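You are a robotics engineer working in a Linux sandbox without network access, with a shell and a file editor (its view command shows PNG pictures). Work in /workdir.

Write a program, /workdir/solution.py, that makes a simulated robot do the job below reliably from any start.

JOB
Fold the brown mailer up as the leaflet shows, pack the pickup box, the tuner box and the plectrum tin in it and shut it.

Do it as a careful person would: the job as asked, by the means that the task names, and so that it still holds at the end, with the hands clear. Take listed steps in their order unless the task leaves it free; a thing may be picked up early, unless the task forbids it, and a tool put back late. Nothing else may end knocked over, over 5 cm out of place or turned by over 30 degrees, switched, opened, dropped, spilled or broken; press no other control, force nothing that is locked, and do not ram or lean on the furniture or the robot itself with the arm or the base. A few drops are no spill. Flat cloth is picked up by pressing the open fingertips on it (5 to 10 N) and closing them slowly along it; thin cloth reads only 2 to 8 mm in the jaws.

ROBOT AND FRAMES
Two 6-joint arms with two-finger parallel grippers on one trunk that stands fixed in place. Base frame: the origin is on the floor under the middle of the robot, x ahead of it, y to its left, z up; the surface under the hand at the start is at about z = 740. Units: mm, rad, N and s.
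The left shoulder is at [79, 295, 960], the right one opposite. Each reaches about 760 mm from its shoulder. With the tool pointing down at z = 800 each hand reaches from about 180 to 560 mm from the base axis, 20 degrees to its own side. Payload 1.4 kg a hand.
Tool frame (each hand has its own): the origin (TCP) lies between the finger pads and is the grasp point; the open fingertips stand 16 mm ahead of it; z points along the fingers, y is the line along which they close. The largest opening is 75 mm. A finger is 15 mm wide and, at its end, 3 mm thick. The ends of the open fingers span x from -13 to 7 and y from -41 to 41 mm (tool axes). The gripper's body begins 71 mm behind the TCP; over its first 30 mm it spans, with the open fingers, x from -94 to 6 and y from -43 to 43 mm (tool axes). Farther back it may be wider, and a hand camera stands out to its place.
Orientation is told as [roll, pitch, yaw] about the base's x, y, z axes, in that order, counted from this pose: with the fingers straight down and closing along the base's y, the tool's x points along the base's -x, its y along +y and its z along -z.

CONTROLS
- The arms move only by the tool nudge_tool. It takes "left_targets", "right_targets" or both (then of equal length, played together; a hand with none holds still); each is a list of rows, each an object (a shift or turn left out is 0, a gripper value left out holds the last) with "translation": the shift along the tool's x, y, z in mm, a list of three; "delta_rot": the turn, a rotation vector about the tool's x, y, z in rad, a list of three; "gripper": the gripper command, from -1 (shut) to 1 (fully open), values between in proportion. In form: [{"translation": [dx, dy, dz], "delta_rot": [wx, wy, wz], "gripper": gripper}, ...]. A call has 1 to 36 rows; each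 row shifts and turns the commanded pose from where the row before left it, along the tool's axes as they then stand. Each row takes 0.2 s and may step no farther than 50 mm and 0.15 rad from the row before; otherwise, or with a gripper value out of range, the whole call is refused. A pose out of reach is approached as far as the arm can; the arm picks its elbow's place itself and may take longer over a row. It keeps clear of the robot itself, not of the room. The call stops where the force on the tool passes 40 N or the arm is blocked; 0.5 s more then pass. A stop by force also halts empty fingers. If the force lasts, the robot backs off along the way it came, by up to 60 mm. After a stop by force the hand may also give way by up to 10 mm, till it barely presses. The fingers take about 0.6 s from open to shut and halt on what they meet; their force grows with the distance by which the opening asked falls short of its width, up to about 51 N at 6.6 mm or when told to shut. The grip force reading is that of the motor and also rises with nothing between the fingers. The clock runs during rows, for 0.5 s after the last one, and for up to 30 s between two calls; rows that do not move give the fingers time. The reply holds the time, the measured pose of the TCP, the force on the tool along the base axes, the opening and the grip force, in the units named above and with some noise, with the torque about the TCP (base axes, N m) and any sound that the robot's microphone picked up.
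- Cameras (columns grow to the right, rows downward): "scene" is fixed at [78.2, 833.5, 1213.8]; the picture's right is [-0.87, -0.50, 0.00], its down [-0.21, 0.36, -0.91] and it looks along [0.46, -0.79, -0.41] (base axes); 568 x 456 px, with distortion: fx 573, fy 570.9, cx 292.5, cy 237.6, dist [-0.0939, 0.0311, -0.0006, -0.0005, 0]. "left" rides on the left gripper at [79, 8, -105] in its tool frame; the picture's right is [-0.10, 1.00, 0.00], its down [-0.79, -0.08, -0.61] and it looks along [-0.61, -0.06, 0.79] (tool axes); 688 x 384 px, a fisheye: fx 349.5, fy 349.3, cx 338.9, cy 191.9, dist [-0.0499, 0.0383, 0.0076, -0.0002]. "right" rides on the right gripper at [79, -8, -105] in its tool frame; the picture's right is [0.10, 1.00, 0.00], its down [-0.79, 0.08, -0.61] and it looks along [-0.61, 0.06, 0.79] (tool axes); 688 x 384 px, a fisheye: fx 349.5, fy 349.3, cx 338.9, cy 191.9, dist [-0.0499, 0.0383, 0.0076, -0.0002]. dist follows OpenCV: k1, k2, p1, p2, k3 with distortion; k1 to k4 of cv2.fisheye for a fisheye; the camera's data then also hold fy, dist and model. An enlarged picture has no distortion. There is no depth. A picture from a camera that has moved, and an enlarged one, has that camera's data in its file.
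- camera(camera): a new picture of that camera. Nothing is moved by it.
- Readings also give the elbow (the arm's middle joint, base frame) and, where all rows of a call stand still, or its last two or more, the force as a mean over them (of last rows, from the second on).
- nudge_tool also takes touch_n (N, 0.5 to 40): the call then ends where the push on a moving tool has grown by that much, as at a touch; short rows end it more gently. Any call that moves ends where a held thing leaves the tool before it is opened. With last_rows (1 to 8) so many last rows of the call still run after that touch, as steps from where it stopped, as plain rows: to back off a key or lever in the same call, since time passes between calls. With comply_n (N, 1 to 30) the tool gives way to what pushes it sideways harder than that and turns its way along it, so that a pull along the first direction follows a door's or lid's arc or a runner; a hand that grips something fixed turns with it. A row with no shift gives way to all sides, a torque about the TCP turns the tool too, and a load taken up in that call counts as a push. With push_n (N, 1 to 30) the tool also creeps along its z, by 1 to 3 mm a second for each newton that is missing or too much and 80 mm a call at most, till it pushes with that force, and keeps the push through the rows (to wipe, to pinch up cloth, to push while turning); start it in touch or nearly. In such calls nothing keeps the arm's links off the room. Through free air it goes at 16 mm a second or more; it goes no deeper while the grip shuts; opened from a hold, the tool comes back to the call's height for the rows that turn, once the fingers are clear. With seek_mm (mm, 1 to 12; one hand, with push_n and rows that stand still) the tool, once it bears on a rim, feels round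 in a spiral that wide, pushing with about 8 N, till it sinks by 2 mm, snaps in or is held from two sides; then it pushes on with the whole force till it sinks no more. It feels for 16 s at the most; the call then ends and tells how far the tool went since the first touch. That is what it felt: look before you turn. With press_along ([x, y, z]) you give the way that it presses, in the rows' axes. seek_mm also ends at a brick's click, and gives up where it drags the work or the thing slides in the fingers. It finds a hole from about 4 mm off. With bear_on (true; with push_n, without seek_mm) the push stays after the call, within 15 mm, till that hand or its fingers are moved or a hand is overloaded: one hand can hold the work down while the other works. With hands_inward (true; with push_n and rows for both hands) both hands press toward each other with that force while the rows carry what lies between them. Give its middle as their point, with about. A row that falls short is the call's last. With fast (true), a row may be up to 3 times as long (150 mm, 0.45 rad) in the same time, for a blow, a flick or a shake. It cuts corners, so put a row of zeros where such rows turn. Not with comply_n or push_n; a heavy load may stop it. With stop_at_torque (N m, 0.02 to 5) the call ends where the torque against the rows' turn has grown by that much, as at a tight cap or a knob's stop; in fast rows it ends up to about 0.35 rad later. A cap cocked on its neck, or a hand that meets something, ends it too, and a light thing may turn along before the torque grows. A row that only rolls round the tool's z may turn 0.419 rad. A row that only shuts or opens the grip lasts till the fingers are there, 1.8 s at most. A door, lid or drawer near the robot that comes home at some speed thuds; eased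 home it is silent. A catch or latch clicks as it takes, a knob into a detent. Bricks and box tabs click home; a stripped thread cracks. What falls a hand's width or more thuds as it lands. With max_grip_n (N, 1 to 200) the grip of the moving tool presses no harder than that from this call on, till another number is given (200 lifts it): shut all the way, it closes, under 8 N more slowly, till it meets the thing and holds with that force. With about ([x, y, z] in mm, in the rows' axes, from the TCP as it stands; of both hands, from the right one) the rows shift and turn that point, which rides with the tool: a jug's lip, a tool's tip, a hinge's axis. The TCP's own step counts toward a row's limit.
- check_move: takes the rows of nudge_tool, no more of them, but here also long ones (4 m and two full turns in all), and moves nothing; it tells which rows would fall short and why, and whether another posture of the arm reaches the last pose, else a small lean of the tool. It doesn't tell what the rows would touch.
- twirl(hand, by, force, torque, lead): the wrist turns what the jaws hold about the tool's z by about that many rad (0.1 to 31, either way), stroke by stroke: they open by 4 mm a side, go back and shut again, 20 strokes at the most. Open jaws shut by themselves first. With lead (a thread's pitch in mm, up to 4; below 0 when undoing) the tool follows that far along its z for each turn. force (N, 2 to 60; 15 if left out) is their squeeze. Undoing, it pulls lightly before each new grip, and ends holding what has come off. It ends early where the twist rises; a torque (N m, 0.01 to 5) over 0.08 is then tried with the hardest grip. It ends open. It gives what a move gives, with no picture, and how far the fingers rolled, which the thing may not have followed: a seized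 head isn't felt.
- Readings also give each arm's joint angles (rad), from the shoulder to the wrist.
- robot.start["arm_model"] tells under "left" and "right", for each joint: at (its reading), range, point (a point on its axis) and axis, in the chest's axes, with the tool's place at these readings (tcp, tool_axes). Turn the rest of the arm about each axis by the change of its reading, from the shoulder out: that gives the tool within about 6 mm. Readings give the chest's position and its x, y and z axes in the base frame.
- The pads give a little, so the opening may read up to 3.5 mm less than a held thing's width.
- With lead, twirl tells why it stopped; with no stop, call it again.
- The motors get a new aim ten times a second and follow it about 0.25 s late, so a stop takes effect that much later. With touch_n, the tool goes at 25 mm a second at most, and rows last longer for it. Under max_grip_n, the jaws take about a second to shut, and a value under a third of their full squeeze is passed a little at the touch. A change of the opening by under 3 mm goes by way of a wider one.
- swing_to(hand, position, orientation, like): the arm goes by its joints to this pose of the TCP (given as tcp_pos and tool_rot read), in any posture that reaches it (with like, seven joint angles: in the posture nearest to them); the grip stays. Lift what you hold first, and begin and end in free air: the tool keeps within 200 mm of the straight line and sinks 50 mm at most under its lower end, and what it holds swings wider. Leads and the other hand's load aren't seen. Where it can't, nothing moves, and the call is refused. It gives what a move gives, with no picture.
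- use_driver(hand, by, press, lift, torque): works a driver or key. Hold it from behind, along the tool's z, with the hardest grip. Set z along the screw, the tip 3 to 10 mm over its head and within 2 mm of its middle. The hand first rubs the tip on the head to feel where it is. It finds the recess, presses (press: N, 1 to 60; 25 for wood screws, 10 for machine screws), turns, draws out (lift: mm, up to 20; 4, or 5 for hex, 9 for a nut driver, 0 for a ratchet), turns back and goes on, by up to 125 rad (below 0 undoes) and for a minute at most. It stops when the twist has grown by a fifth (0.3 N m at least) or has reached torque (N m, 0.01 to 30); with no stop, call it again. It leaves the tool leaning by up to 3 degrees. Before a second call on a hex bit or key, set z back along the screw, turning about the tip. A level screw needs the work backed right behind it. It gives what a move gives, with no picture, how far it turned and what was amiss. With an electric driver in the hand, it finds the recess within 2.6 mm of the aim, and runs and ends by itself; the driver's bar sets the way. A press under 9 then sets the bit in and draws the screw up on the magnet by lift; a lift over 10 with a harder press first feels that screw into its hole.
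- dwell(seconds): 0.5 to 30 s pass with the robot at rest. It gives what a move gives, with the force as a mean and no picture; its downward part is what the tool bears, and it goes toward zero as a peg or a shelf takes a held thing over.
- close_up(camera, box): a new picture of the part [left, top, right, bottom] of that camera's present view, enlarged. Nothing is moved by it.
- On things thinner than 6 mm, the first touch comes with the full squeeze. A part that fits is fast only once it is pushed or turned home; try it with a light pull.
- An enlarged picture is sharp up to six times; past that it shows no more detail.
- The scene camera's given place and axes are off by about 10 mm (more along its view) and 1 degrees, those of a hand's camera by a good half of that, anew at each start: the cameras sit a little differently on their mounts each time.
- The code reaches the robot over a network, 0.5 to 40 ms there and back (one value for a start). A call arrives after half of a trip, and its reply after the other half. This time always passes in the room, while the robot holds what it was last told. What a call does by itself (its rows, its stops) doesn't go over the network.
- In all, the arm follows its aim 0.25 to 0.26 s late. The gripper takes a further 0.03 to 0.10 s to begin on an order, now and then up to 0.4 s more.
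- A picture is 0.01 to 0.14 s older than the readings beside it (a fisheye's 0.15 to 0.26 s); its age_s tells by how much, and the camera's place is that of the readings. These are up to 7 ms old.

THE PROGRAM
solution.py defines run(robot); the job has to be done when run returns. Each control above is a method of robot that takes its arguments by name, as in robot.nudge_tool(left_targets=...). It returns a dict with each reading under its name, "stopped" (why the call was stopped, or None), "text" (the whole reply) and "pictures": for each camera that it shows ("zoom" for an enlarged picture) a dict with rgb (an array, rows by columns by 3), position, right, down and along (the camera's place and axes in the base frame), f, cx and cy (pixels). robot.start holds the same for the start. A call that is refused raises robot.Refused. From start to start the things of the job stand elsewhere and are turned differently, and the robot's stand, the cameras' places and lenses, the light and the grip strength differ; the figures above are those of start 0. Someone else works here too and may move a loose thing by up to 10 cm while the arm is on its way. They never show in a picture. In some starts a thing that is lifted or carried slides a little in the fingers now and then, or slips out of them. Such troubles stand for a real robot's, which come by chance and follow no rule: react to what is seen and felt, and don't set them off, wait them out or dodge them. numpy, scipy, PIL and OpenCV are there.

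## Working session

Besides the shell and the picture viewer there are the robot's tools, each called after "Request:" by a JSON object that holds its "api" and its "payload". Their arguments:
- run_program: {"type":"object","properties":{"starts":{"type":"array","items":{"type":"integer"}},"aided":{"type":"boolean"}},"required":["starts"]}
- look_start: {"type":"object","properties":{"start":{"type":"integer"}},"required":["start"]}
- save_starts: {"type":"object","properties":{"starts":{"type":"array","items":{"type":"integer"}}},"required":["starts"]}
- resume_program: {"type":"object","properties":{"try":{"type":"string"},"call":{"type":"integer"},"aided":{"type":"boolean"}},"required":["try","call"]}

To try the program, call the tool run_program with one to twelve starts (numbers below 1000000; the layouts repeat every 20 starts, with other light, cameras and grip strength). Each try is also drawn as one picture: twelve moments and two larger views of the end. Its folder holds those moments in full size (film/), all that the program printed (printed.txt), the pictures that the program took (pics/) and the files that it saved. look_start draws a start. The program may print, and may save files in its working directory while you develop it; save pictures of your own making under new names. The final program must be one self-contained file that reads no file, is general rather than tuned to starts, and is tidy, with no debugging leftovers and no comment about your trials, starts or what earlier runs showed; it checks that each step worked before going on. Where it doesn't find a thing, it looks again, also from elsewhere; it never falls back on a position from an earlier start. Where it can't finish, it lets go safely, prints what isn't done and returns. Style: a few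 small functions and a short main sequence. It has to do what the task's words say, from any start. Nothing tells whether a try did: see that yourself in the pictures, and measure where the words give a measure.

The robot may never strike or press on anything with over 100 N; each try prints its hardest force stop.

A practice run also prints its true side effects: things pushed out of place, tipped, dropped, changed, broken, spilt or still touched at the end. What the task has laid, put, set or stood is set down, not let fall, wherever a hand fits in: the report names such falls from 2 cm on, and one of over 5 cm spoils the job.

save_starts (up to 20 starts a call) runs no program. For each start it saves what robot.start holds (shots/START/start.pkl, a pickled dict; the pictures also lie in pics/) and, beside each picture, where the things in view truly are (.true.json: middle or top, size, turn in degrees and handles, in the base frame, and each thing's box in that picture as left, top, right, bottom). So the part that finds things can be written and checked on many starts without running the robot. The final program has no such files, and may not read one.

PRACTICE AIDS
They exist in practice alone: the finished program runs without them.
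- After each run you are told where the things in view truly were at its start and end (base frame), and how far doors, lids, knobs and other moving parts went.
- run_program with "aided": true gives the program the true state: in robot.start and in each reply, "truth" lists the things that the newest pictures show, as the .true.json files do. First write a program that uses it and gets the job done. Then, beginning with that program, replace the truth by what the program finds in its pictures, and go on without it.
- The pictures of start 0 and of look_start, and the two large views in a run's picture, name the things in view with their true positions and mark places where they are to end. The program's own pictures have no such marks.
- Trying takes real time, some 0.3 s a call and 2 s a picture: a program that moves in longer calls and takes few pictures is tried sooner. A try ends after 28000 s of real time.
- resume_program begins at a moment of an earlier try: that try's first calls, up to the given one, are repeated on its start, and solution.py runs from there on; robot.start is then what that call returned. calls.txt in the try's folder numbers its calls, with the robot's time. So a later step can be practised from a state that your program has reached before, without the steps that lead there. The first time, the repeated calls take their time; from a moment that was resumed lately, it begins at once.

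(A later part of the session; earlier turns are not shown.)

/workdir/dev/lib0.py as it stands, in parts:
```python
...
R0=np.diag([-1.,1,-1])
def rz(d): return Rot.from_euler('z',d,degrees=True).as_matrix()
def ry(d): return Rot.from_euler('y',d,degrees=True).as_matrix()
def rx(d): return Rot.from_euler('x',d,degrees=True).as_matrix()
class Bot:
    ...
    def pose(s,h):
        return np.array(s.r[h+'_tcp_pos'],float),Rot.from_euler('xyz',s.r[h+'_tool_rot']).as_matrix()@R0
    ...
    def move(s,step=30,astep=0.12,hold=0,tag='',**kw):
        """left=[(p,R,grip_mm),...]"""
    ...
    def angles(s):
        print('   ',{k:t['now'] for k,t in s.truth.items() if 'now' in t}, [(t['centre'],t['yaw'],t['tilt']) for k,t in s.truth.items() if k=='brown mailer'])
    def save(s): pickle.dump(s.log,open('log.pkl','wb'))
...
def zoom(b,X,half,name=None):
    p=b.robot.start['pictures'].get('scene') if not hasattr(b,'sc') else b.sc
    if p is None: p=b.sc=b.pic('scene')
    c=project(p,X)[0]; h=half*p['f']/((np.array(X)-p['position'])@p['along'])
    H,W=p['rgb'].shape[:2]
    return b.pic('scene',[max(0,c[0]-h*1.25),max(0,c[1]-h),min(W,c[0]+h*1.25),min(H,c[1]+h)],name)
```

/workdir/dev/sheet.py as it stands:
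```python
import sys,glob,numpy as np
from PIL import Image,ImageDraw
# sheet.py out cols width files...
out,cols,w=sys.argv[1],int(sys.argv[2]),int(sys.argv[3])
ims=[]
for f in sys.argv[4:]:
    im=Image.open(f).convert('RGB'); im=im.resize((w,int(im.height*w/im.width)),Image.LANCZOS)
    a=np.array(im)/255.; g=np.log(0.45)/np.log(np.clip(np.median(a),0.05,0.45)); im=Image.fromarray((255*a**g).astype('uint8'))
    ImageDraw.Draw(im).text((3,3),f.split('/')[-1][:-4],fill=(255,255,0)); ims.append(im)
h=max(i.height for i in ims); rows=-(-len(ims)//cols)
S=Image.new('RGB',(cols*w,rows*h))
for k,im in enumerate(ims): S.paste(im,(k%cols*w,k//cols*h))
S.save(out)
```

View /tmp/g.png

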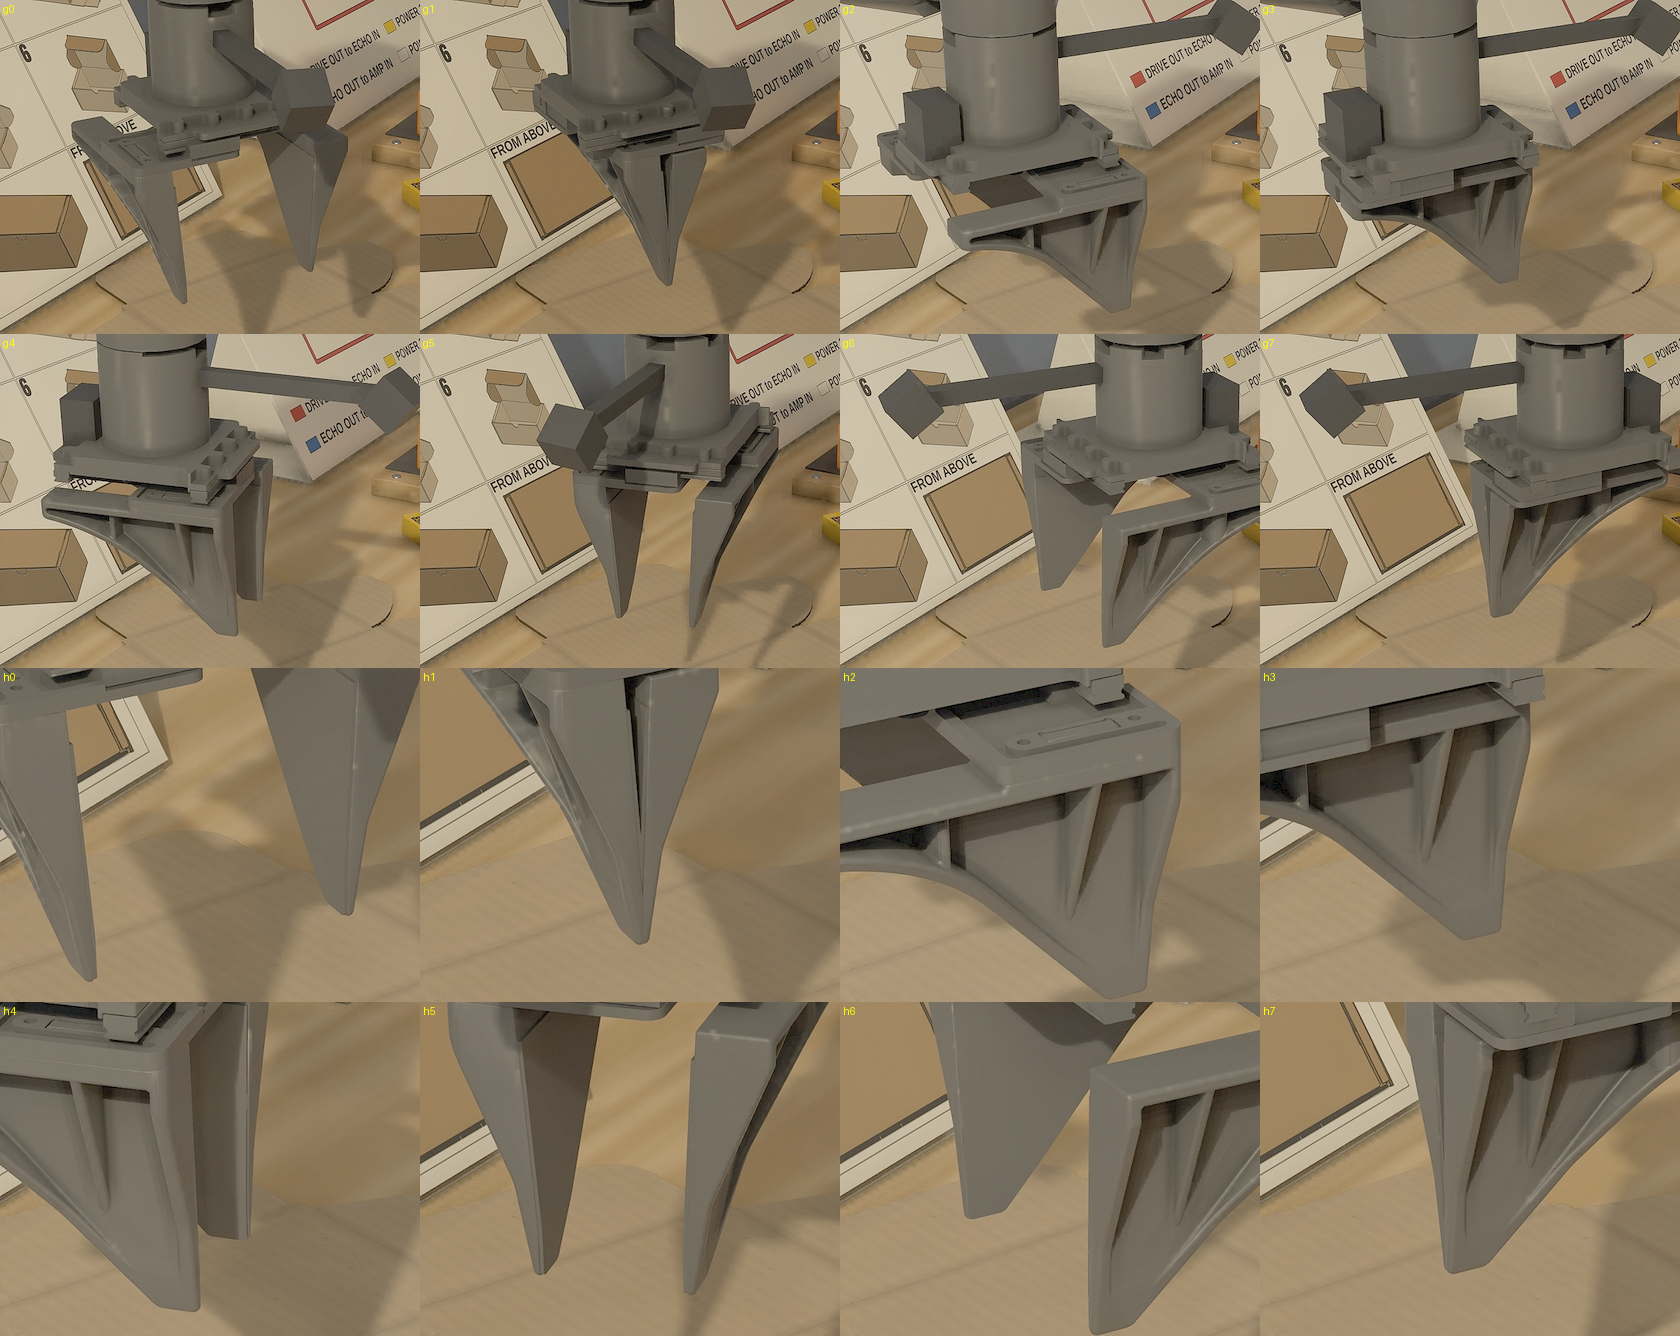

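View /tmp/t.png

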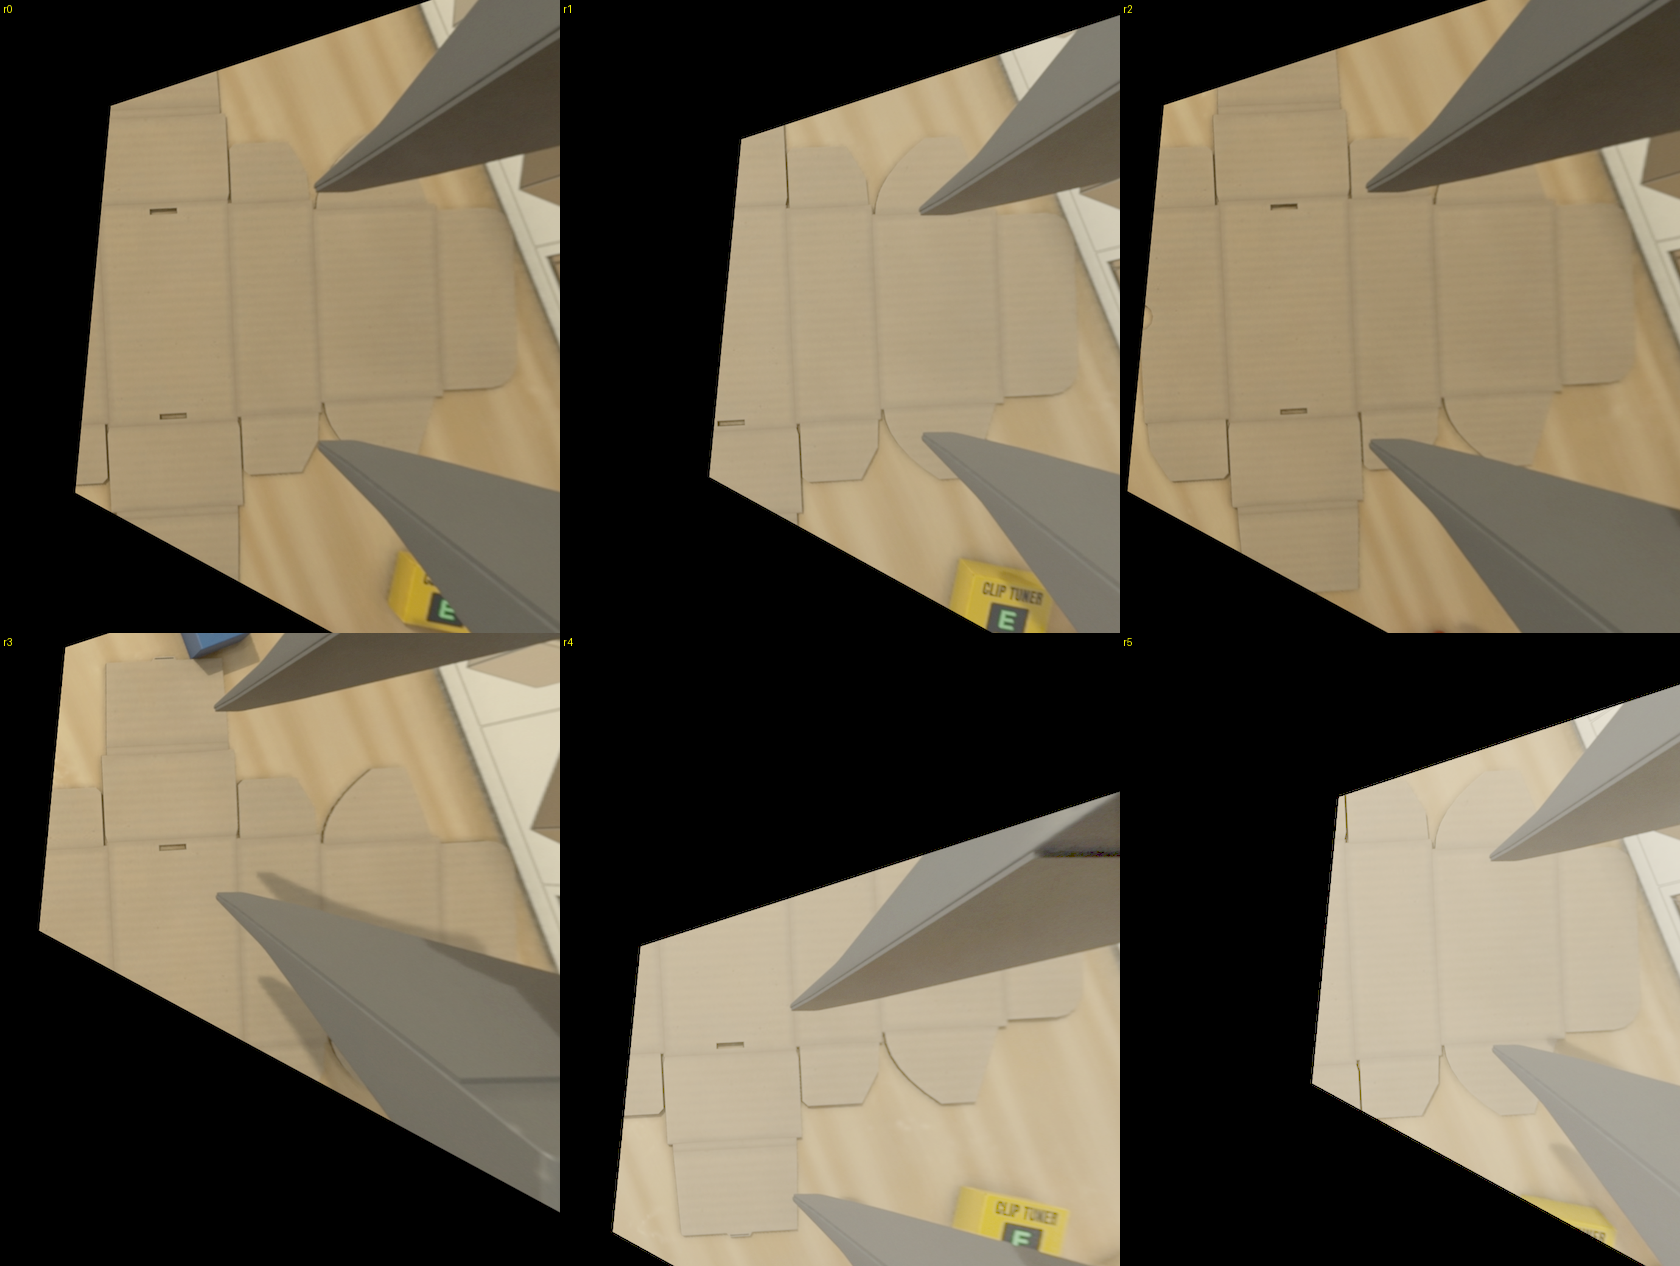

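```bash
cd /workdir; cat >> dev/lib0.py <<'EOF'
def tool(z,y=None,x=None):
    z=np.array(z,float); z/=np.linalg.norm(z)
    if y is not None:
        x=np.cross(y,z)
    x=np.array(x,float); x=x-z*(x@z); x/=np.linalg.norm(x)
    return np.stack([x,np.cross(z,x),z],1)
def tr(b):
    T={t['name'].replace('brown mailer ',''):t for t in b.r.get('truth',[])}
    print('     ',{''.join(w[0] for w in k.split()):t['now'] for k,t in T.items() if 'now' in t and abs(t['now'])>0.5}, [(t['centre'],t['yaw'],t['tilt']) for k,t in T.items() if k=='brown mailer'])
EOF
cat > dev/e2.py <<'EOF'
def run(robot):
    b=Bot(robot)
    m=[t for t in robot.start['truth'] if t['name']=='brown mailer'][0]
    B=rz(m['yaw']+90); c=np.array(m['centre'][:2]+[740.])
    def W(u,v,w,R,g=None): # tip pose
        R=B@R; return (c+B@[u,v,w]-R@[0,0,16],R,g)
    RL=rz(-45)@R0
    RR=rz(90)@ry(-30)@R0   # pointing +v and down, straight side under
    RR=rx(30)@rz(20)@R0
    b.move(left=[W(0,30,60,RL,0)],right=[W(0,-250,60,RR,0)],hold=1)
    for w in [10,5,0,-5,-10]:
        b.move(left=[W(0,30,w,RL)],right=[W(0,-250,max(w,-4),RR)],step=10,hold=1)
    zoom(b,c+B@[0,-200,20],70,'a0')
    RR=rx(30)@R0
    for v in [-240,-232,-226,-220]:
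        b.move(right=[W(0,v,-3,RR)],step=5,hold=1); tr(b)
    zoom(b,c+B@[0,-200,20],70,'a1')
    for v,w in [(-220,3),(-219,8),(-217,14),(-210,20),(-200,25)]:
        b.move(right=[W(0,v,w,RR)],step=5,hold=1); tr(b)
        zoom(b,c+B@[0,-200,20],70,f'b{w}'); b.angles()
    b.save()
EOF
cat dev/lib0.py dev/e2.py > solution.py
```

```text
(no output)
```

Request:
{"api": "run_program", "payload": {"starts": [4], "aided": true}}

```text
start 4: the program ran to its end; ended at 20 s after 22 calls; force stops 0; side effects: parts mailer is still touched; picture: runs/006_start4/film.png
truly, at the start (base frame, mm): brown mailer middle [350.0, 23.0, 741.0], turned -88.0 degrees; pickup box middle [485.0, 279.0, 749.0], turned 94.0 degrees; brown mailer inside top [354.0, 23.0, 743.0], turned -88.0 degrees; tuner box middle [460.0, -209.0, 748.0], turned -97.0 degrees; plectrum tin middle [578.0, -170.0, 748.0], turned 2.0 degrees; brown mailer right inner wall middle [355.0, -173.0, 741.0], turned to -0.0 degrees (shut 90.0, open 0.0); brown mailer right wall top middle [354.0, -137.0, 741.0], turned to -0.0 degrees (shut 90.0, open 0.0); brown mailer right outer wall middle [353.0, -99.0, 741.0], turned to -0.0 degrees (shut 90.0, open 0.0); red plug middle [383.0, -325.0, 747.0], turned -90.0 degrees; brown mailer right front ear middle [269.0, -87.0, 741.0], turned to -0.0 degrees (shut 90.0, open 0.0); brown mailer right back ear middle [437.0, -82.0, 741.0], turned to 0.0 degrees (shut 90.0, open 0.0); brown mailer left front ear middle [263.0, 128.0, 741.0], turned to -0.0 degrees (shut 90.0, open 0.0); red patch lead middle [284.0, -355.0, 743.0]; brown mailer front wall middle [265.0, 21.0, 741.0], turned to 0.0 degrees (shut 90.0, open 0.0); red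 plug middle [383.0, -385.0, 747.0], turned -90.0 degrees; brown mailer left outer wall middle [346.0, 146.0, 741.0], turned to -0.0 degrees (shut 90.0, open 0.0)
truly, at the end (base frame, mm): brown mailer middle [350.0, 23.0, 741.0], turned -88.0 degrees; pickup box middle [485.0, 279.0, 749.0], turned 94.0 degrees; brown mailer inside top [354.0, 23.0, 743.0], turned -88.0 degrees; tuner box middle [460.0, -209.0, 748.0], turned -97.0 degrees; plectrum tin middle [578.0, -170.0, 748.0], turned 2.0 degrees; brown mailer right inner wall middle [355.0, -173.0, 742.0], turned to -0.0 degrees (shut 90.0, open 0.0); brown mailer right wall top middle [354.0, -137.0, 742.0], turned to -0.0 degrees (shut 90.0, open 0.0); brown mailer front wall middle [265.0, 21.0, 741.0], turned to 0.0 degrees (shut 90.0, open 0.0); brown mailer back wall middle [435.0, 26.0, 741.0], turned to 0.0 degrees (shut 90.0, open 0.0); brown mailer right outer wall middle [353.0, -99.0, 742.0], turned to 0.0 degrees (shut 90.0, open 0.0); brown mailer left outer wall middle [346.0, 146.0, 741.0], turned to 0.0 degrees (shut 90.0, open 0.0); brown mailer left back ear middle [431.0, 133.0, 741.0], turned to 0.0 degrees (shut 90.0, open 0.0); brown mailer left front ear middle [263.0, 128.0, 742.0], turned to 0.0 degrees (shut 90.0, open 0.0); brown mailer left wall top middle [345.0, 183.0, 742.0], turned to -0.0 degrees (shut 90.0, open 0.0); brown mailer right back ear middle [437.0, -82.0, 742.0], turned to 0.0 degrees (shut 90.0, open 0.0); red plug middle [383.0, -325.0, 747.0], turned -90.0 degrees
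truly, parts that move: brown mailer right inner wall turns from 90 (shut) to 0 (open) degrees: -0 at the start, -0 to -0 on the way, -0 at the end; brown mailer right wall top turns from 90 (shut) to 0 (open) degrees: -0 at the start, -0 to -0 on the way, -0 at the end; brown mailer right outer wall turns from 90 (shut) to 0 (open) degrees: -0 at the start, -0 to -0 on the way, 0 at the end; brown mailer right front ear turns from 90 (shut) to 0 (open) degrees: -0 at the start, -0 to -0 on the way, -0 at the end; brown mailer right back ear turns from 90 (shut) to 0 (open) degrees: 0 at the start, 0 to 0 on the way, 0 at the end; brown mailer left front ear turns from 90 (shut) to 0 (open) degrees: -0 at the start, -0 to -0 on the way, 0 at the end; brown mailer front wall turns from 90 (shut) to 0 (open) degrees: 0 at the start, 0 to 0 on the way, 0 at the end; brown mailer left outer wall turns from 90 (shut) to 0 (open) degrees: -0 at the start, -0 to -0 on the way, 0 at the end
0, 741.0], -88.0, 0)]
[9]  10.5 | r [ 358.7 -218.7  751.1] e[ 0.3 -1.8  0.2] a[-0.1 -0.   0.1] F[-0.7 -0.8  0.3] w0.1  
      {} [([350.0, 23.0, 741.0], -88.0, 0)]
[10]  11.7 | r [ 358.8 -215.4  750.9] e[ 0.6 -4.5  0. ] a[-0.2  0.1 -0.1] F[ 1.2 -1.4  0.3] w0.1  
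      {} [([350.0, 23.0, 741.0], -88.0, 0)]
[11]  12.8 | r [ 359.3 -213.9  751.1] e[ 1.3 -9.   0.2] a[-1.   0.3 -0.5] F[ 0.5 -3.3  1.2] w0.1  
      {} [([350.0, 23.0, 741.0], -88.0, 0)]
[13]  14.2 | r [ 359.  -209.2  754.4] e[ 1.  -4.3 -2.5] a[-0.7  0.1  0.1] F[ 1.3 -0.7 -0.4] w0.1  
      {} [([350.0, 23.0, 741.0], -88.0, 0)]
    {'right inner wall': -0.0, 'right wall top': -0.0, 'front wall': 0.0, 'back wall': 0.0, 'left outer wall': 0.0, 'right outer wall': 0.0, 'left back ear': 0.0, 'left front ear': 0.0, 'left wall top': -0.0, 'right back ear': 0.0} [([350.0, 23.0, 741.0], -88.0, 0)]
[15]  15.6 | r [ 358.7 -206.3  759.5] e[ 0.8 -2.4 -2.4] a[-0.7  0.1  0. ] F[ 1.3  0.2 -1.4] w0.1  
      {} [([350.0, 23.0, 741.0], -88.0, 0)]
    {'right inner wall': -0.0, 'right wall top': -0.0, 'front wall': 0.0, 'back wall': 0.0, 'left outer wall': 0.0, 'right outer wall': 0.0, 'left back ear': 0.0, 'left front ear': 0.0, 'left wall top': -0.0, 'right back ear': 0.0} [([350.0, 23.0, 741.0], -88.0, 0)]
[17]  16.9 | r [ 358.  -204.3  764.4] e[ 0.1 -2.4 -3.5] a[-0.7  0.1  0. ] F[ 1.3 -0.4 -0.6] w0.1  
      {} [([350.0, 23.0, 741.0], -88.0, 0)]
    {'right inner wall': -0.0, 'right wall top': -0.0, 'front wall': 0.0, 'back wall': 0.0, 'left outer wall': 0.0, 'right outer wall': 0.0, 'left back ear': 0.0, 'left front ear': 0.0, 'left wall top': -0.0, 'right back ear': 0.0} [([350.0, 23.0, 741.0], -88.0, 0)]
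[19]  18.3 | r [ 357.5 -196.9  769.4] e[-0.1 -2.  -4.5] a[-0.7  0.1  0. ] F[ 1.3  0.3 -1.5] w0.1  
      {} [([350.0, 23.0, 741.0], -88.0, 0)]
    {'right inner wall': -0.0, 'right wall top': -0.0, 'front wall': 0.0, 'back wall': 0.0, 'left outer wall': 0.0, 'right outer wall': 0.0, 'left back ear': 0.0, 'left front ear': 0.0, 'left wall top': -0.0, 'right back ear': 0.0} [([350.0, 23.0, 741.0], -88.0, 0)]
[21]  19.9 | r [ 357.1 -187.5  776.3] e[-0.2 -2.6 -2.6] a[-0.7  0.1  0. ] F[ 1.4 -0.4 -0.8] w0.1  
      {} [([350.0, 23.0, 741.0], -88.0, 0)]
    {'right inner wall': -0.0, 'right wall top': -0.0, 'front wall': 0.0, 'back wall': 0.0, 'right outer wall': 0.0, 'left outer wall': 0.0, 'left back ear': 0.0, 'left front ear': 0.0, 'left wall top': -0.0, 'right back ear': 0.0} [([350.0, 23.0, 741.0], -88.0, 0)]
```

```bash
cd /workdir; head -8 runs/006_start4/printed.txt; python3 dev/sheet.py /tmp/g.png 3 500 runs/006_start4/{a0,a1,b3,b8,b14,b25}.png
```

```text
[1]  2.4 | l [348.4  53.2 818.5] e[-0.6  0.2  2.5] a[0.1 0.1 0.2] F[-1.5  0.8  0.9] w0.0 | r [ 359.2 -235.8  814.9] e[ 0.2 -1.   1. ] a[-0.4 -0.2 -0.1] F[-1.1  0.6  0.6] w0.1  
[2]  4.1 | l [350.8  51.3 767.2] e[ 1.8 -1.7  1.2] a[-0.1 -0.1  0.1] F[1.  0.5 0.6] w0.0 | r [ 359.3 -235.4  764.3] e[ 0.3 -0.6  0.4] a[-0.4 -0.3 -0.1] F[ 0.2 -0.2 -0.2] w0.1  
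[3]  5.0 | l [350.6  51.1 762.5] e[ 1.6 -1.9  1.5] a[-0.1 -0.1  0.1] F[-0.9  0.3  1.3] w0.0 | r [ 359.3 -235.7  759.9] e[ 0.3 -0.9  1. ] a[-0.4 -0.2 -0.1] F[-0.2  0.4 -0.3] w0.1  
[4]  6.0 | l [350.7  51.4 759.4] e[ 1.7 -1.6  3.4] a[0.  0.  0.1] F[-1.3  1.   1.9] w0.0 | r [ 359.4 -235.3  754.9] e[ 0.4 -0.5  1. ] a[-0.4 -0.2 -0.1] F[0.  0.4 0. ] w0.1  
[5]  6.9 | l [350.7  51.4 759.2] e[ 1.7 -1.6  8.2] a[-0.1 -0.1  0.1] F[-0.1  0.5  3.9] w0.0 | r [ 359.6 -235.5  751.7] e[ 0.6 -0.7  1.8] a[-0.4 -0.3 -0.1] F[-0.1 -0.5  0.8] w0.1  
[6]  7.9 | l [350.8  51.5 758.9] e[ 1.8 -1.5 12.9] a[-0.1 -0.1  0.1] F[-0.2  1.1  7.9] w0.0 | r [ 359.5 -235.5  751.7] e[ 0.5 -0.7  1.8] a[-0.4 -0.3 -0.1] F[ 0.6  0.5 -0.5] w0.1  
[8]  9.4 | r [ 358.5 -225.1  752. ] e[-0.2 -0.3  1.1] a[-0.1 -0.   0.2] F[-1.9  0.8  1.4] w0.1  
      {} [([350.0, 23.0, 741.0], -88.0, 0)]
```

View /tmp/g.png

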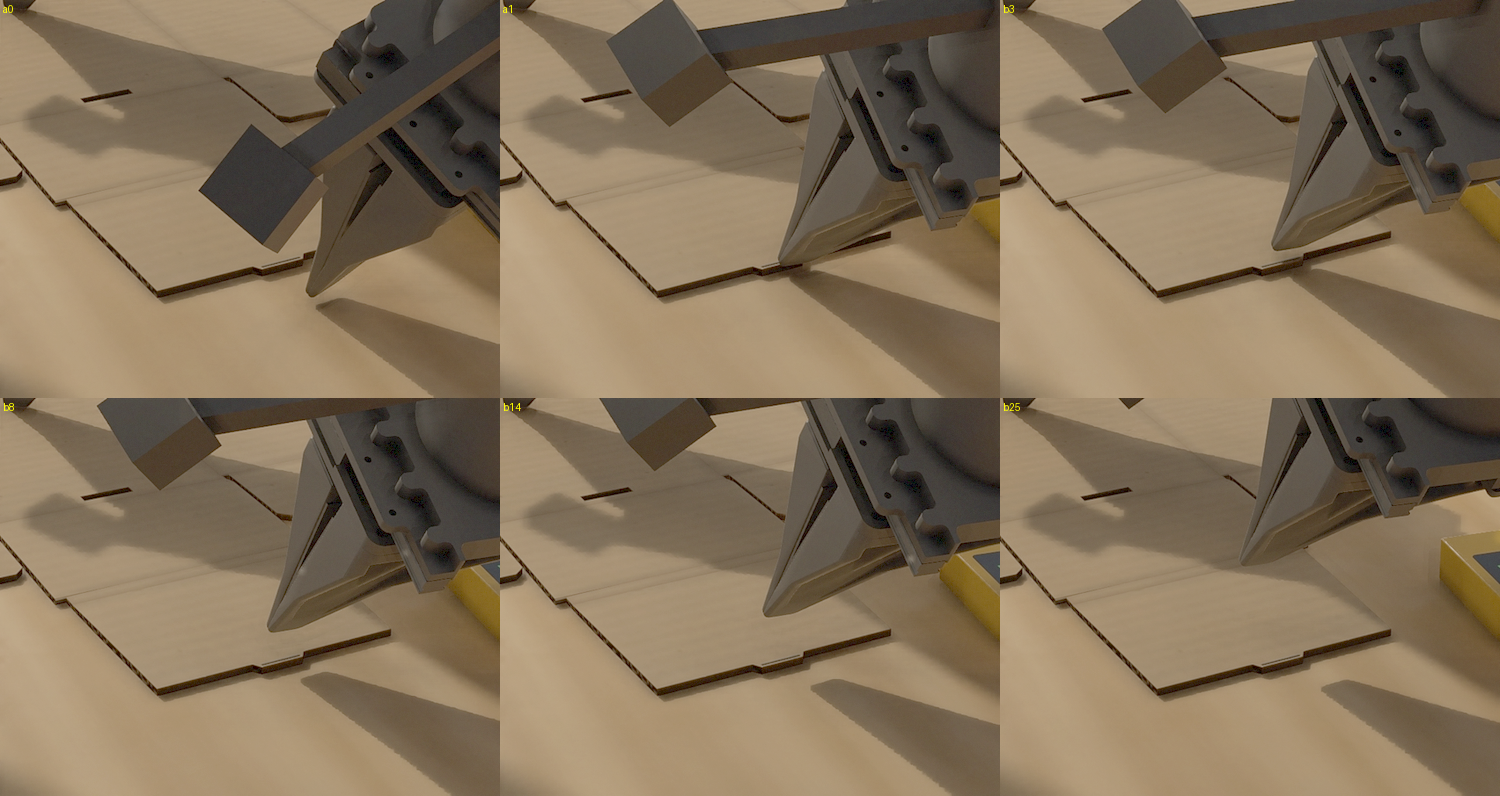

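```bash
cd /workdir; cat > dev/e2.py <<'EOF'
def run(robot):
    b=Bot(robot)
    m=[t for t in robot.start['truth'] if t['name']=='brown mailer'][0]
    B=rz(m['yaw']+90); c=np.array(m['centre'][:2]+[740.])
    def W(u,v,w,R,g=None,off=(0,0,16)): # tip pose
        R=B@R; return (c+B@[u,v,w]-R@off,R,g)
    RL=rz(-45)@R0
    b.move(left=[W(0,30,60,RL,0),W(0,30,-14,RL)],hold=1)
    for k,(RR,g,off) in enumerate([(rx(30)@R0,0,(0,0,16)),(rx(45)@R0,20,(0,-10,16)),(R0,0,(0,3,16)),(rx(40)@rz(90)@R0,0,(6,0,16))]):
        b.move(right=[W(-25,-250,60,RR,g,off)],hold=1)
        b.move(right=[W(-25,-245,0,RR,g,off)],step=15)
        b.move(right=[W(-25,-245,-12,RR,g,off)],step=6,hold=1)
        e=b.pose('right')[0][2]-b.cmd['right'][0][2]; w0=-12+e
        print('table at',w0)
        for v in [-232,-224,-216]:
            b.move(right=[W(-25,v,w0-2,RR,g,off)],step=5,hold=1)
        zoom(b,c+B@[0,-200,20],60,f'a{k}0')
        for v,w in [(-216,5),(-215,12),(-213,18),(-205,22),(-195,25)]:
            b.move(right=[W(-25,v,w+w0,RR,g,off)],step=5,hold=1); tr(b)
            if w in (12,25): zoom(b,c+B@[0,-200,20],60,f'a{k}{w}'); b.angles()
        b.move(right=[W(-25,-250,30,RR,g,off)],hold=1); tr(b)
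    b.save()
EOF
cat dev/lib0.py dev/e2.py > solution.py
```

```text
(no output)
```

Request:
{"api": "run_program", "payload": {"starts": [4], "aided": true}}

```text
start 4: the program ran to its end; ended at 68 s after 61 calls; force stops 0; side effects: parts mailer is still touched; picture: runs/007_start4/film.png
truly, at the start (base frame, mm): brown mailer middle [350.0, 23.0, 741.0], turned -88.0 degrees; pickup box middle [485.0, 279.0, 749.0], turned 94.0 degrees; brown mailer inside top [354.0, 23.0, 743.0], turned -88.0 degrees; tuner box middle [460.0, -209.0, 748.0], turned -97.0 degrees; plectrum tin middle [578.0, -170.0, 748.0], turned 2.0 degrees; brown mailer right inner wall middle [355.0, -173.0, 741.0], turned to -0.0 degrees (shut 90.0, open 0.0); brown mailer right wall top middle [354.0, -137.0, 741.0], turned to -0.0 degrees (shut 90.0, open 0.0); brown mailer right outer wall middle [353.0, -99.0, 741.0], turned to -0.0 degrees (shut 90.0, open 0.0); red plug middle [383.0, -325.0, 747.0], turned -90.0 degrees; brown mailer right front ear middle [269.0, -87.0, 741.0], turned to -0.0 degrees (shut 90.0, open 0.0); brown mailer right back ear middle [437.0, -82.0, 741.0], turned to 0.0 degrees (shut 90.0, open 0.0); brown mailer left front ear middle [263.0, 128.0, 741.0], turned to -0.0 degrees (shut 90.0, open 0.0); red patch lead middle [284.0, -355.0, 743.0]; brown mailer front wall middle [265.0, 21.0, 741.0], turned to 0.0 degrees (shut 90.0, open 0.0); red plug middle [383.0, -385.0, 747.0], turned -90.0 degrees; brown mailer left outer wall middle [346.0, 146.0, 741.0], turned to -0.0 degrees (shut 90.0, open 0.0)
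truly, at the end (base frame, mm): brown mailer middle [350.0, 38.0, 741.0], turned -89.0 degrees; pickup box middle [485.0, 279.0, 749.0], turned 94.0 degrees; brown mailer inside top [354.0, 38.0, 743.0], turned -89.0 degrees; tuner box middle [460.0, -209.0, 748.0], turned -97.0 degrees; plectrum tin middle [578.0, -170.0, 748.0], turned 2.0 degrees; brown mailer front wall middle [265.0, 37.0, 742.0], turned to 0.1 degrees (shut 90.0, open 0.0); brown mailer back wall middle [436.0, 40.0, 741.0], turned to 0.0 degrees (shut 90.0, open 0.0); brown mailer right inner wall middle [353.0, -158.0, 742.0], turned to 0.6 degrees (shut 90.0, open 0.0); red plug middle [383.0, -325.0, 747.0], turned -90.0 degrees; brown mailer left outer wall middle [348.0, 161.0, 742.0], turned to 0.0 degrees (shut 90.0, open 0.0); brown mailer right wall top middle [353.0, -122.0, 742.0], turned to 0.5 degrees (shut 90.0, open 0.0); brown mailer left back ear middle [433.0, 147.0, 742.0], turned to 0.0 degrees (shut 90.0, open 0.0); brown mailer left front ear middle [264.0, 145.0, 742.0], turned to 0.0 degrees (shut 90.0, open 0.0); brown mailer right outer wall middle [352.0, -84.0, 742.0], turned to 0.0 degrees (shut 90.0, open 0.0); red patch lead middle [284.0, -355.0, 743.0]; brown mailer left wall top middle [348.0, 198.0, 742.0], turned to 0.0 degrees (shut 90.0, open 0.0)
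truly, parts that move: brown mailer right inner wall turns from 90 (shut) to 0 (open) degrees: -0 at the start, -0 to 6.3 on the way, 0.6 at the end; brown mailer right wall top turns from 90 (shut) to 0 (open) degrees: -0 at the start, -0 to 6.2 on the way, 0.5 at the end; brown mailer right outer wall turns from 90 (shut) to 0 (open) degrees: -0 at the start, -0 to 1.5 on the way, 0 at the end; brown mailer right front ear turns from 90 (shut) to 0 (open) degrees: -0 at the start, -0 to -0 on the way, 0 at the end; brown mailer right back ear turns from 90 (shut) to 0 (open) degrees: 0 at the start, 0 to 0 on the way, 0 at the end; brown mailer left front ear turns from 90 (shut) to 0 (open) degrees: -0 at the start, -0 to -0 on the way, 0 at the end; brown mailer front wall turns from 90 (shut) to 0 (open) degrees: 0 at the start, 0 to 0.1 on the way, 0.1 at the end; brown mailer left outer wall turns from 90 (shut) to 0 (open) degrees: -0 at the start, -0 to 0.1 on the way, 0 at the end
0.6, 'right wall top': 0.5, 'front wall': 0.1, 'back wall': 0.0, 'right outer wall': 0.1, 'left outer wall': 0.0, 'left back ear': 0.0, 'left front ear': 0.0, 'right front ear': 0.0, 'left wall top': 0.0, 'right back ear': 0.0} [([350.0, 38.0, 741.0], -89.0, 0)]
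[46]  50.6 | r [ 331.6 -233.   785.3] e[-2.2 -2.3 -0.7] a[-0.5 -0.   0. ] F[1.  1.  0.5] w0.0  
      {'riw': 0.6} [([350.0, 38.0, 741.0], -89.0, 0)]
[47]  54.4 | r [ 333.3 -231.2  816.8] e[-0.6  2.2  0.7] a[ 0.1 -0.2  0. ] F[-0.9 -0.1 -0.4] w0.0  
[48]  55.9 | r [ 334.7 -229.5  756.4] e[ 0.9 -1.1  0.3] a[ 0.1 -0.4 -0. ] F[-0.5 -0.1  1.5] w0.0  
[49]  57.0 | r [ 334.9 -229.3  752.6] e[ 1.1 -0.9  8.5] a[ 0.3 -0.2 -0.4] F[-2.3 -2.   9.3] w0.0  
table at -3.5134367480228548
[50]  58.4 | r [ 335.6 -222.9  753.9] e[ 2.3 -7.5  3.3] a[-1.3 -0.2 -0.6] F[-0.1 -4.1  3.7] w0.0  
[51]  59.5 | r [ 336.7 -212.8  754.5] e[ 3.7 -5.4  3.9] a[-1.3 -0.7 -0.5] F[ 0.2 -0.1  1.6] w0.0  
[52]  60.6 | r [ 336.3 -206.8  754.1] e[ 3.5 -7.4  3.5] a[-1.  -0.3 -1. ] F[ 0.8 -3.9  4.8] w0.0  
[54]  62.0 | r [ 332.8 -201.8  756.1] e[ 0.  -2.4 -1.5] a[-0.9  0.1 -0.1] F[ 0.1  1.1 -1.3] w0.0  
      {'riw': 0.6} [([350.0, 38.0, 741.0], -89.0, 0)]
[55]  63.1 | r [ 332.3 -201.4  762.9] e[-0.4 -3.  -1.7] a[-0.9  0.1 -0. ] F[ 0.  -1.3 -0.2] w0.0  
      {'riw': 0.6} [([350.0, 38.0, 741.0], -89.0, 0)]
    {'right inner wall': 0.6, 'front wall': 0.1, 'back wall': 0.0, 'right wall top': 0.5, 'left outer wall': 0.0, 'right outer wall': 0.0, 'left back ear': 0.0, 'left front ear': 0.0, 'left wall top': 0.0, 'right back ear': 0.0} [([350.0, 38.0, 741.0], -89.0, 0)]
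[57]  64.5 | r [ 332.4 -198.8  768.1] e[-0.2 -2.4 -2.5] a[-0.9 -0.1 -0.1] F[-0.2  0.6 -0.5] w0.0  
      {'riw': 0.6} [([350.0, 38.0, 741.0], -89.0, 0)]
[58]  65.7 | r [ 331.4 -189.9  772.6] e[-1.  -1.5 -2. ] a[-0.8  0.1  0. ] F[0.4 0.6 0. ] w0.0  
      {'riw': 0.6} [([350.0, 38.0, 741.0], -89.0, 0)]
[59]  67.0 | r [ 331.1 -179.5  775.5] e[-0.9 -1.1 -2.1] a[-0.6  0.2  0. ] F[ 0.2 -0.5 -1. ] w0.0  
      {'riw': 0.6} [([350.0, 38.0, 741.0], -89.0, 0)]
    {'right inner wall': 0.6, 'right wall top': 0.5, 'front wall': 0.1, 'back wall': 0.0, 'right outer wall': 0.0, 'left outer wall': 0.0, 'left back ear': 0.0, 'left front ear': 0.0, 'right front ear': 0.0, 'left wall top': 0.0, 'right back ear': 0.0} [([350.0, 38.0, 741.0], -89.0, 0)]
[61]  68.4 | r [ 335.6 -233.4  787.3] e[1.7 0.  1.2] a[-0.2 -0.1  0.1] F[-1.2  0.8  0.4] w0.0  
      {'riw': 0.6} [([350.0, 38.0, 741.0], -89.0, 0)]
```

```bash
cd /workdir; d=$(ls -d runs/*|tail -1); grep -v "^    {" $d/printed.txt | cut -c1-130; python3 dev/sheet.py /tmp/g.png 3 450 $d/a*.png
```

```text
[1]  3.0 | l [351.3  51.5 758.9] e[ 2.3 -1.5 16.9] a[-0.3 -0.1  0.2] F[-2.2  1.3  9.2] w0.0  
[2]  4.8 | r [ 335.3 -233.2  816.1] e[1.3 2.5 2.2] a[-0.1 -0.2  0.3] F[ 1.8 -1.2 -1.2] w0.2  
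[3]  6.3 | r [ 334.5 -231.5  755.1] e[ 0.7 -0.8  1.2] a[-0.1 -0.4  0.1] F[-1.1 -0.2  0.5] w0.2  
[4]  7.5 | r [ 333.9 -231.9  748.5] e[ 0.1 -1.2  6.6] a[ 0.1  0.1 -0.1] F[-0.3 -1.4  5.3] w0.2  
table at -5.356406460551057
[5]  8.8 | r [ 335.7 -222.6  749.4] e[ 2.3 -4.9  2.9] a[-0.5 -0.  -0.4] F[ 0.5 -2.5  2. ] w0.2  
[6]  9.9 | r [ 337.2 -215.8  749.4] e[ 4.1 -6.1  2.9] a[-1.  -0.5 -0.5] F[ 1.  -3.1  2.9] w0.2  
[7]  11.1 | r [ 337.3 -213.3  749.6] e[  4.5 -11.6   3.1] a[-1.4 -0.7 -0.8] F[ 0.2 -6.3  4.7] w0.2  
[9]  12.5 | r [ 336.4 -213.2  750.1] e[  3.6 -11.5  -3.4] a[-1.8 -0.6 -0.6] F[ 0.8 -5.2  0.5] w0.2  
      {} [([350.0, 23.0, 741.0], -88.0, 0)]
[10]  13.6 | r [ 332.7 -203.7  757.4] e[-0.1 -3.  -3.1] a[-0.9 -0.   0.1] F[ 0.1 -0.1 -1.2] w0.2  
      {} [([350.0, 23.0, 741.0], -88.0, 0)]
[12]  15.0 | r [ 332.7 -202.2  763.1] e[-0.  -3.5 -3.4] a[-0.8  0.1  0.1] F[ 0.3 -0.6 -0.2] w0.2  
      {} [([350.0, 23.0, 741.0], -88.0, 0)]
[13]  16.2 | r [ 333.6 -194.3  768.3] e[ 1.2 -3.6 -2.2] a[-0.8 -0.1  0. ] F[ 0.6 -0.5 -0.6] w0.2  
      {} [([350.0, 23.0, 741.0], -88.0, 0)]
[14]  17.5 | r [ 332.4 -183.7  771.6] e[ 0.3 -3.  -1.9] a[-0.8 -0.   0. ] F[ 0.4 -0.4 -0.4] w0.2  
      {} [([350.0, 23.0, 741.0], -88.0, 0)]
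[16]  18.9 | r [ 332.4 -236.1  781.9] e[-1.6 -0.4 -2. ] a[-0.2  0.3  0. ] F[-1.2  0.9  0.1] w0.2  
      {} [([350.0, 23.0, 741.0], -88.0, 0)]
[17]  20.3 | r [ 334.1 -230.6  818.3] e[ 0.2  1.4 -0.1] a[-0.5 -0.1  0.2] F[0.6 1.  0.6] w19.9  
[18]  21.8 | r [ 333.8 -226.9  758.3] e[ 0.1  0.1 -0.1] a[-0.2 -0.2  0.2] F[-0.4  0.1  0.3] w19.9  
[19]  22.9 | r [ 333.3 -227.3  752.6] e[-0.4 -0.3  6.2] a[0.2 0.2 0.1] F[-0.7 -1.4  3.5] w20.1  
table at -5.784776310850248
[20]  24.3 | r [ 335.6 -219.1  753.3] e[ 2.3 -5.1  2.7] a[-0.4 -0.1 -0.5] F[ 1.2 -2.9  1.8] w20.0  
[21]  25.4 | r [ 337.  -211.5  753.4] e[ 4.  -5.5  2.8] a[-0.5 -0.4 -0.5] F[ 1.8 -2.3  1.4] w20.0  
[22]  26.6 | r [ 338.1 -207.9  753.4] e[ 5.4 -9.9  2.8] a[-1.  -0.4 -1.1] F[ 0.7 -6.8  4. ] w19.8  
[24]  27.9 | r [ 337.5 -207.3  754.2] e[ 4.8 -9.3 -3.4] a[-1.5 -0.6 -0.8] F[ 0.5 -4.5  1.3] w19.9  
      {} [([350.0, 26.0, 741.0], -88.0, 0)]
[25]  29.0 | r [ 337.  -206.5  756.9] e[ 4.3 -9.5 -7.7] a[-2.2 -1.  -0.2] F[ 0.6 -3.8 -0.5] w19.9  
      {'row': 0.7} [([350.0, 26.0, 741.0], -89.0, 0)]
[27]  30.4 | r [ 336.9 -205.5  764.7] e[  4.3 -10.5  -5.9] a[-2.3 -1.3 -0.2] F[ 1.1 -4.8 -0.4] w19.9  
      {'riw': 2.5, 'rwt': 2.6, 'row': 1.5} [([350.0, 27.0, 741.0], -89.0, 0)]
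[28]  31.5 | r [ 336.4 -199.8  768. ] e[  4.1 -12.8  -6.6] a[-3.  -1.3 -0.3] F[ 1.1 -6.  -0.4] w20.4  
      {'riw': 4.4, 'rwt': 4.3, 'row': 1.0} [([350.0, 31.0, 741.0], -89.0, 0)]
[29]  32.9 | r [ 335.9 -191.4  771. ] e[  3.9 -14.4  -6.6] a[-3.4 -1.  -0.4] F[ 1.3 -5.5 -0.3] w20.4  
      {'riw': 6.3, 'rwt': 6.2} [([350.0, 38.0, 741.0], -89.0, 0)]
[31]  34.2 | r [ 334.2 -232.1  788.3] e[ 0.3 -0.1 -0.1] a[-0.9 -0.1  0.4] F[-1.6 -0.1  0.6] w19.8  
      {'riw': 0.7} [([350.0, 38.0, 741.0], -89.0, 0)]
[32]  36.4 | r [ 334.4 -231.5  816.3] e[ 0.6 -0.8  0.3] a[0.1 0.  0.3] F[ 0.1 -0.2 -0.9] w0.0  
[33]  37.9 | r [ 335.  -227.4  758.4] e[ 1.3 -1.7  2.4] a[ 0.2 -0.3  0.3] F[-0.2 -0.1  0.1] w0.0  
[34]  39.0 | r [ 335.5 -227.   753.8] e[ 1.8 -1.3  9.8] a[ 0.2 -0.4  0.4] F[ 0.1 -0.2  7.3] w0.0  
table at -2.2000000000000455
[35]  40.6 | r [ 332.4 -214.2  754.2] e[-0.8 -1.5  2.4] a[-0.6 -0.3  0.2] F[-2.  -2.5  3.3] w0.0  
[36]  41.7 | r [ 331.9 -207.4  754.4] e[-1.  -2.7  2.6] a[-0.7 -0.1  0. ] F[-0.8 -0.2  0. ] w0.0  
[37]  42.9 | r [ 331.9 -199.2  754.2] e[-0.8 -2.5  2.4] a[-0.7 -0.1  0.1] F[-1.4 -0.3  1.7] w0.0  
[39]  44.2 | r [ 330.9 -199.6  756.7] e[-1.8 -2.9 -2.1] a[-0.7  0.1  0.1] F[ 0.1 -0.2 -1. ] w0.0  
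      {'riw': 0.6} [([350.0, 38.0, 741.0], -89.0, 0)]
[40]  45.4 | r [ 331.8 -198.3  764.9] e[-0.8 -2.6 -0.9] a[-0.6 -0.   0.1] F[-0.2 -0.7 -0.5] w0.0  
      {'riw': 0.6} [([350.0, 38.0, 741.0], -89.0, 0)]
[42]  46.8 | r [ 332.1 -196.1  770.4] e[-0.5 -2.4 -1.4] a[-0.6 -0.   0. ] F[ 0.4 -0.2 -0.3] w0.0  
      {'riw': 0.6} [([350.0, 38.0, 741.0], -89.0, 0)]
[43]  47.9 | r [ 331.3 -187.6  774.3] e[-1.  -1.9 -1.5] a[-0.6 -0.   0. ] F[ 0.1 -0.2 -1.4] w0.0  
      {'riw': 0.6} [([350.0, 38.0, 741.0], -89.0, 0)]
[44]  49.2 | r [ 330.3 -179.2  778.4] e[-1.6 -3.4 -0.4] a[-0.6 -0.   0. ] F[ 0.3  0.2 -0.5] w0.0  
      {'riw': 0.6} [([350.0, 38.0, 741.0], -89.0, 0)]
[46]  50.6 | r [ 331.6 -233.   785.3] e[-2.2 -2.3 -0.7] a[-0.5 -0.   0. ] F[1.  1.  0.5] w0.0  
      {'riw': 0.6} [([350.0, 38.0, 741.0], -89.0, 0)]
[47]  54.4 | r [ 333.3 -231.2  816.8] e[-0.6  2.2  0.7] a[ 0.1 -0.2  0. ] F[-0.9 -0.1 -0.4] w0.0  
[48]  55.9 | r [ 334.7 -229.5  756.4] e[ 0.9 -1.1  0.3] a[ 0.1 -0.4 -0. ] F[-0.5 -0.1  1.5] w0.0  
[49]  57.0 | r [ 334.9 -229.3  752.6] e[ 1.1 -0.9  8.5] a[ 0.3 -0.2 -0.4] F[-2.3 -2.   9.3] w0.0  
table at -3.5134367480228548
[50]  58.4 | r [ 335.6 -222.9  753.9] e[ 2.3 -7.5  3.3] a[-1.3 -0.2 -0.6] F[-0.1 -4.1  3.7] w0.0  
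[51]  59.5 | r [ 336.7 -212.8  754.5] e[ 3.7 -5.4  3.9] a[-1.3 -0.7 -0.5] F[ 0.2 -0.1  1.6] w0.0  
[52]  60.6 | r [ 336.3 -206.8  754.1] e[ 3.5 -7.4  3.5] a[-1.  -0.3 -1. ] F[ 0.8 -3.9  4.8] w0.0  
[54]  62.0 | r [ 332.8 -201.8  756.1] e[ 0.  -2.4 -1.5] a[-0.9  0.1 -0.1] F[ 0.1  1.1 -1.3] w0.0  
      {'riw': 0.6} [([350.0, 38.0, 741.0], -89.0, 0)]
[55]  63.1 | r [ 332.3 -201.4  762.9] e[-0.4 -3.  -1.7] a[-0.9  0.1 -0. ] F[ 0.  -1.3 -0.2] w0.0  
      {'riw': 0.6} [([350.0, 38.0, 741.0], -89.0, 0)]
[57]  64.5 | r [ 332.4 -198.8  768.1] e[-0.2 -2.4 -2.5] a[-0.9 -0.1 -0.1] F[-0.2  0.6 -0.5] w0.0  
      {'riw': 0.6} [([350.0, 38.0, 741.0], -89.0, 0)]
[58]  65.7 | r [ 331.4 -189.9  772.6] e[-1.  -1.5 -2. ] a[-0.8  0.1  0. ] F[0.4 0.6 0. ] w0.0  
      {'riw': 0.6} [([350.0, 38.0, 741.0], -89.0, 0)]
[59]  67.0 | r [ 331.1 -179.5  775.5] e[-0.9 -1.1 -2.1] a[-0.6  0.2  0. ] F[ 0.2 -0.5 -1. ] w0.0  
      {'riw': 0.6} [([350.0, 38.0, 741.0], -89.0, 0)]
[61]  68.4 | r [ 335.6 -233.4  787.3] e[1.7 0.  1.2] a[-0.2 -0.1  0.1] F[-1.2  0.8  0.4] w0.0  
      {'riw': 0.6} [([350.0, 38.0, 741.0], -89.0, 0)]
```

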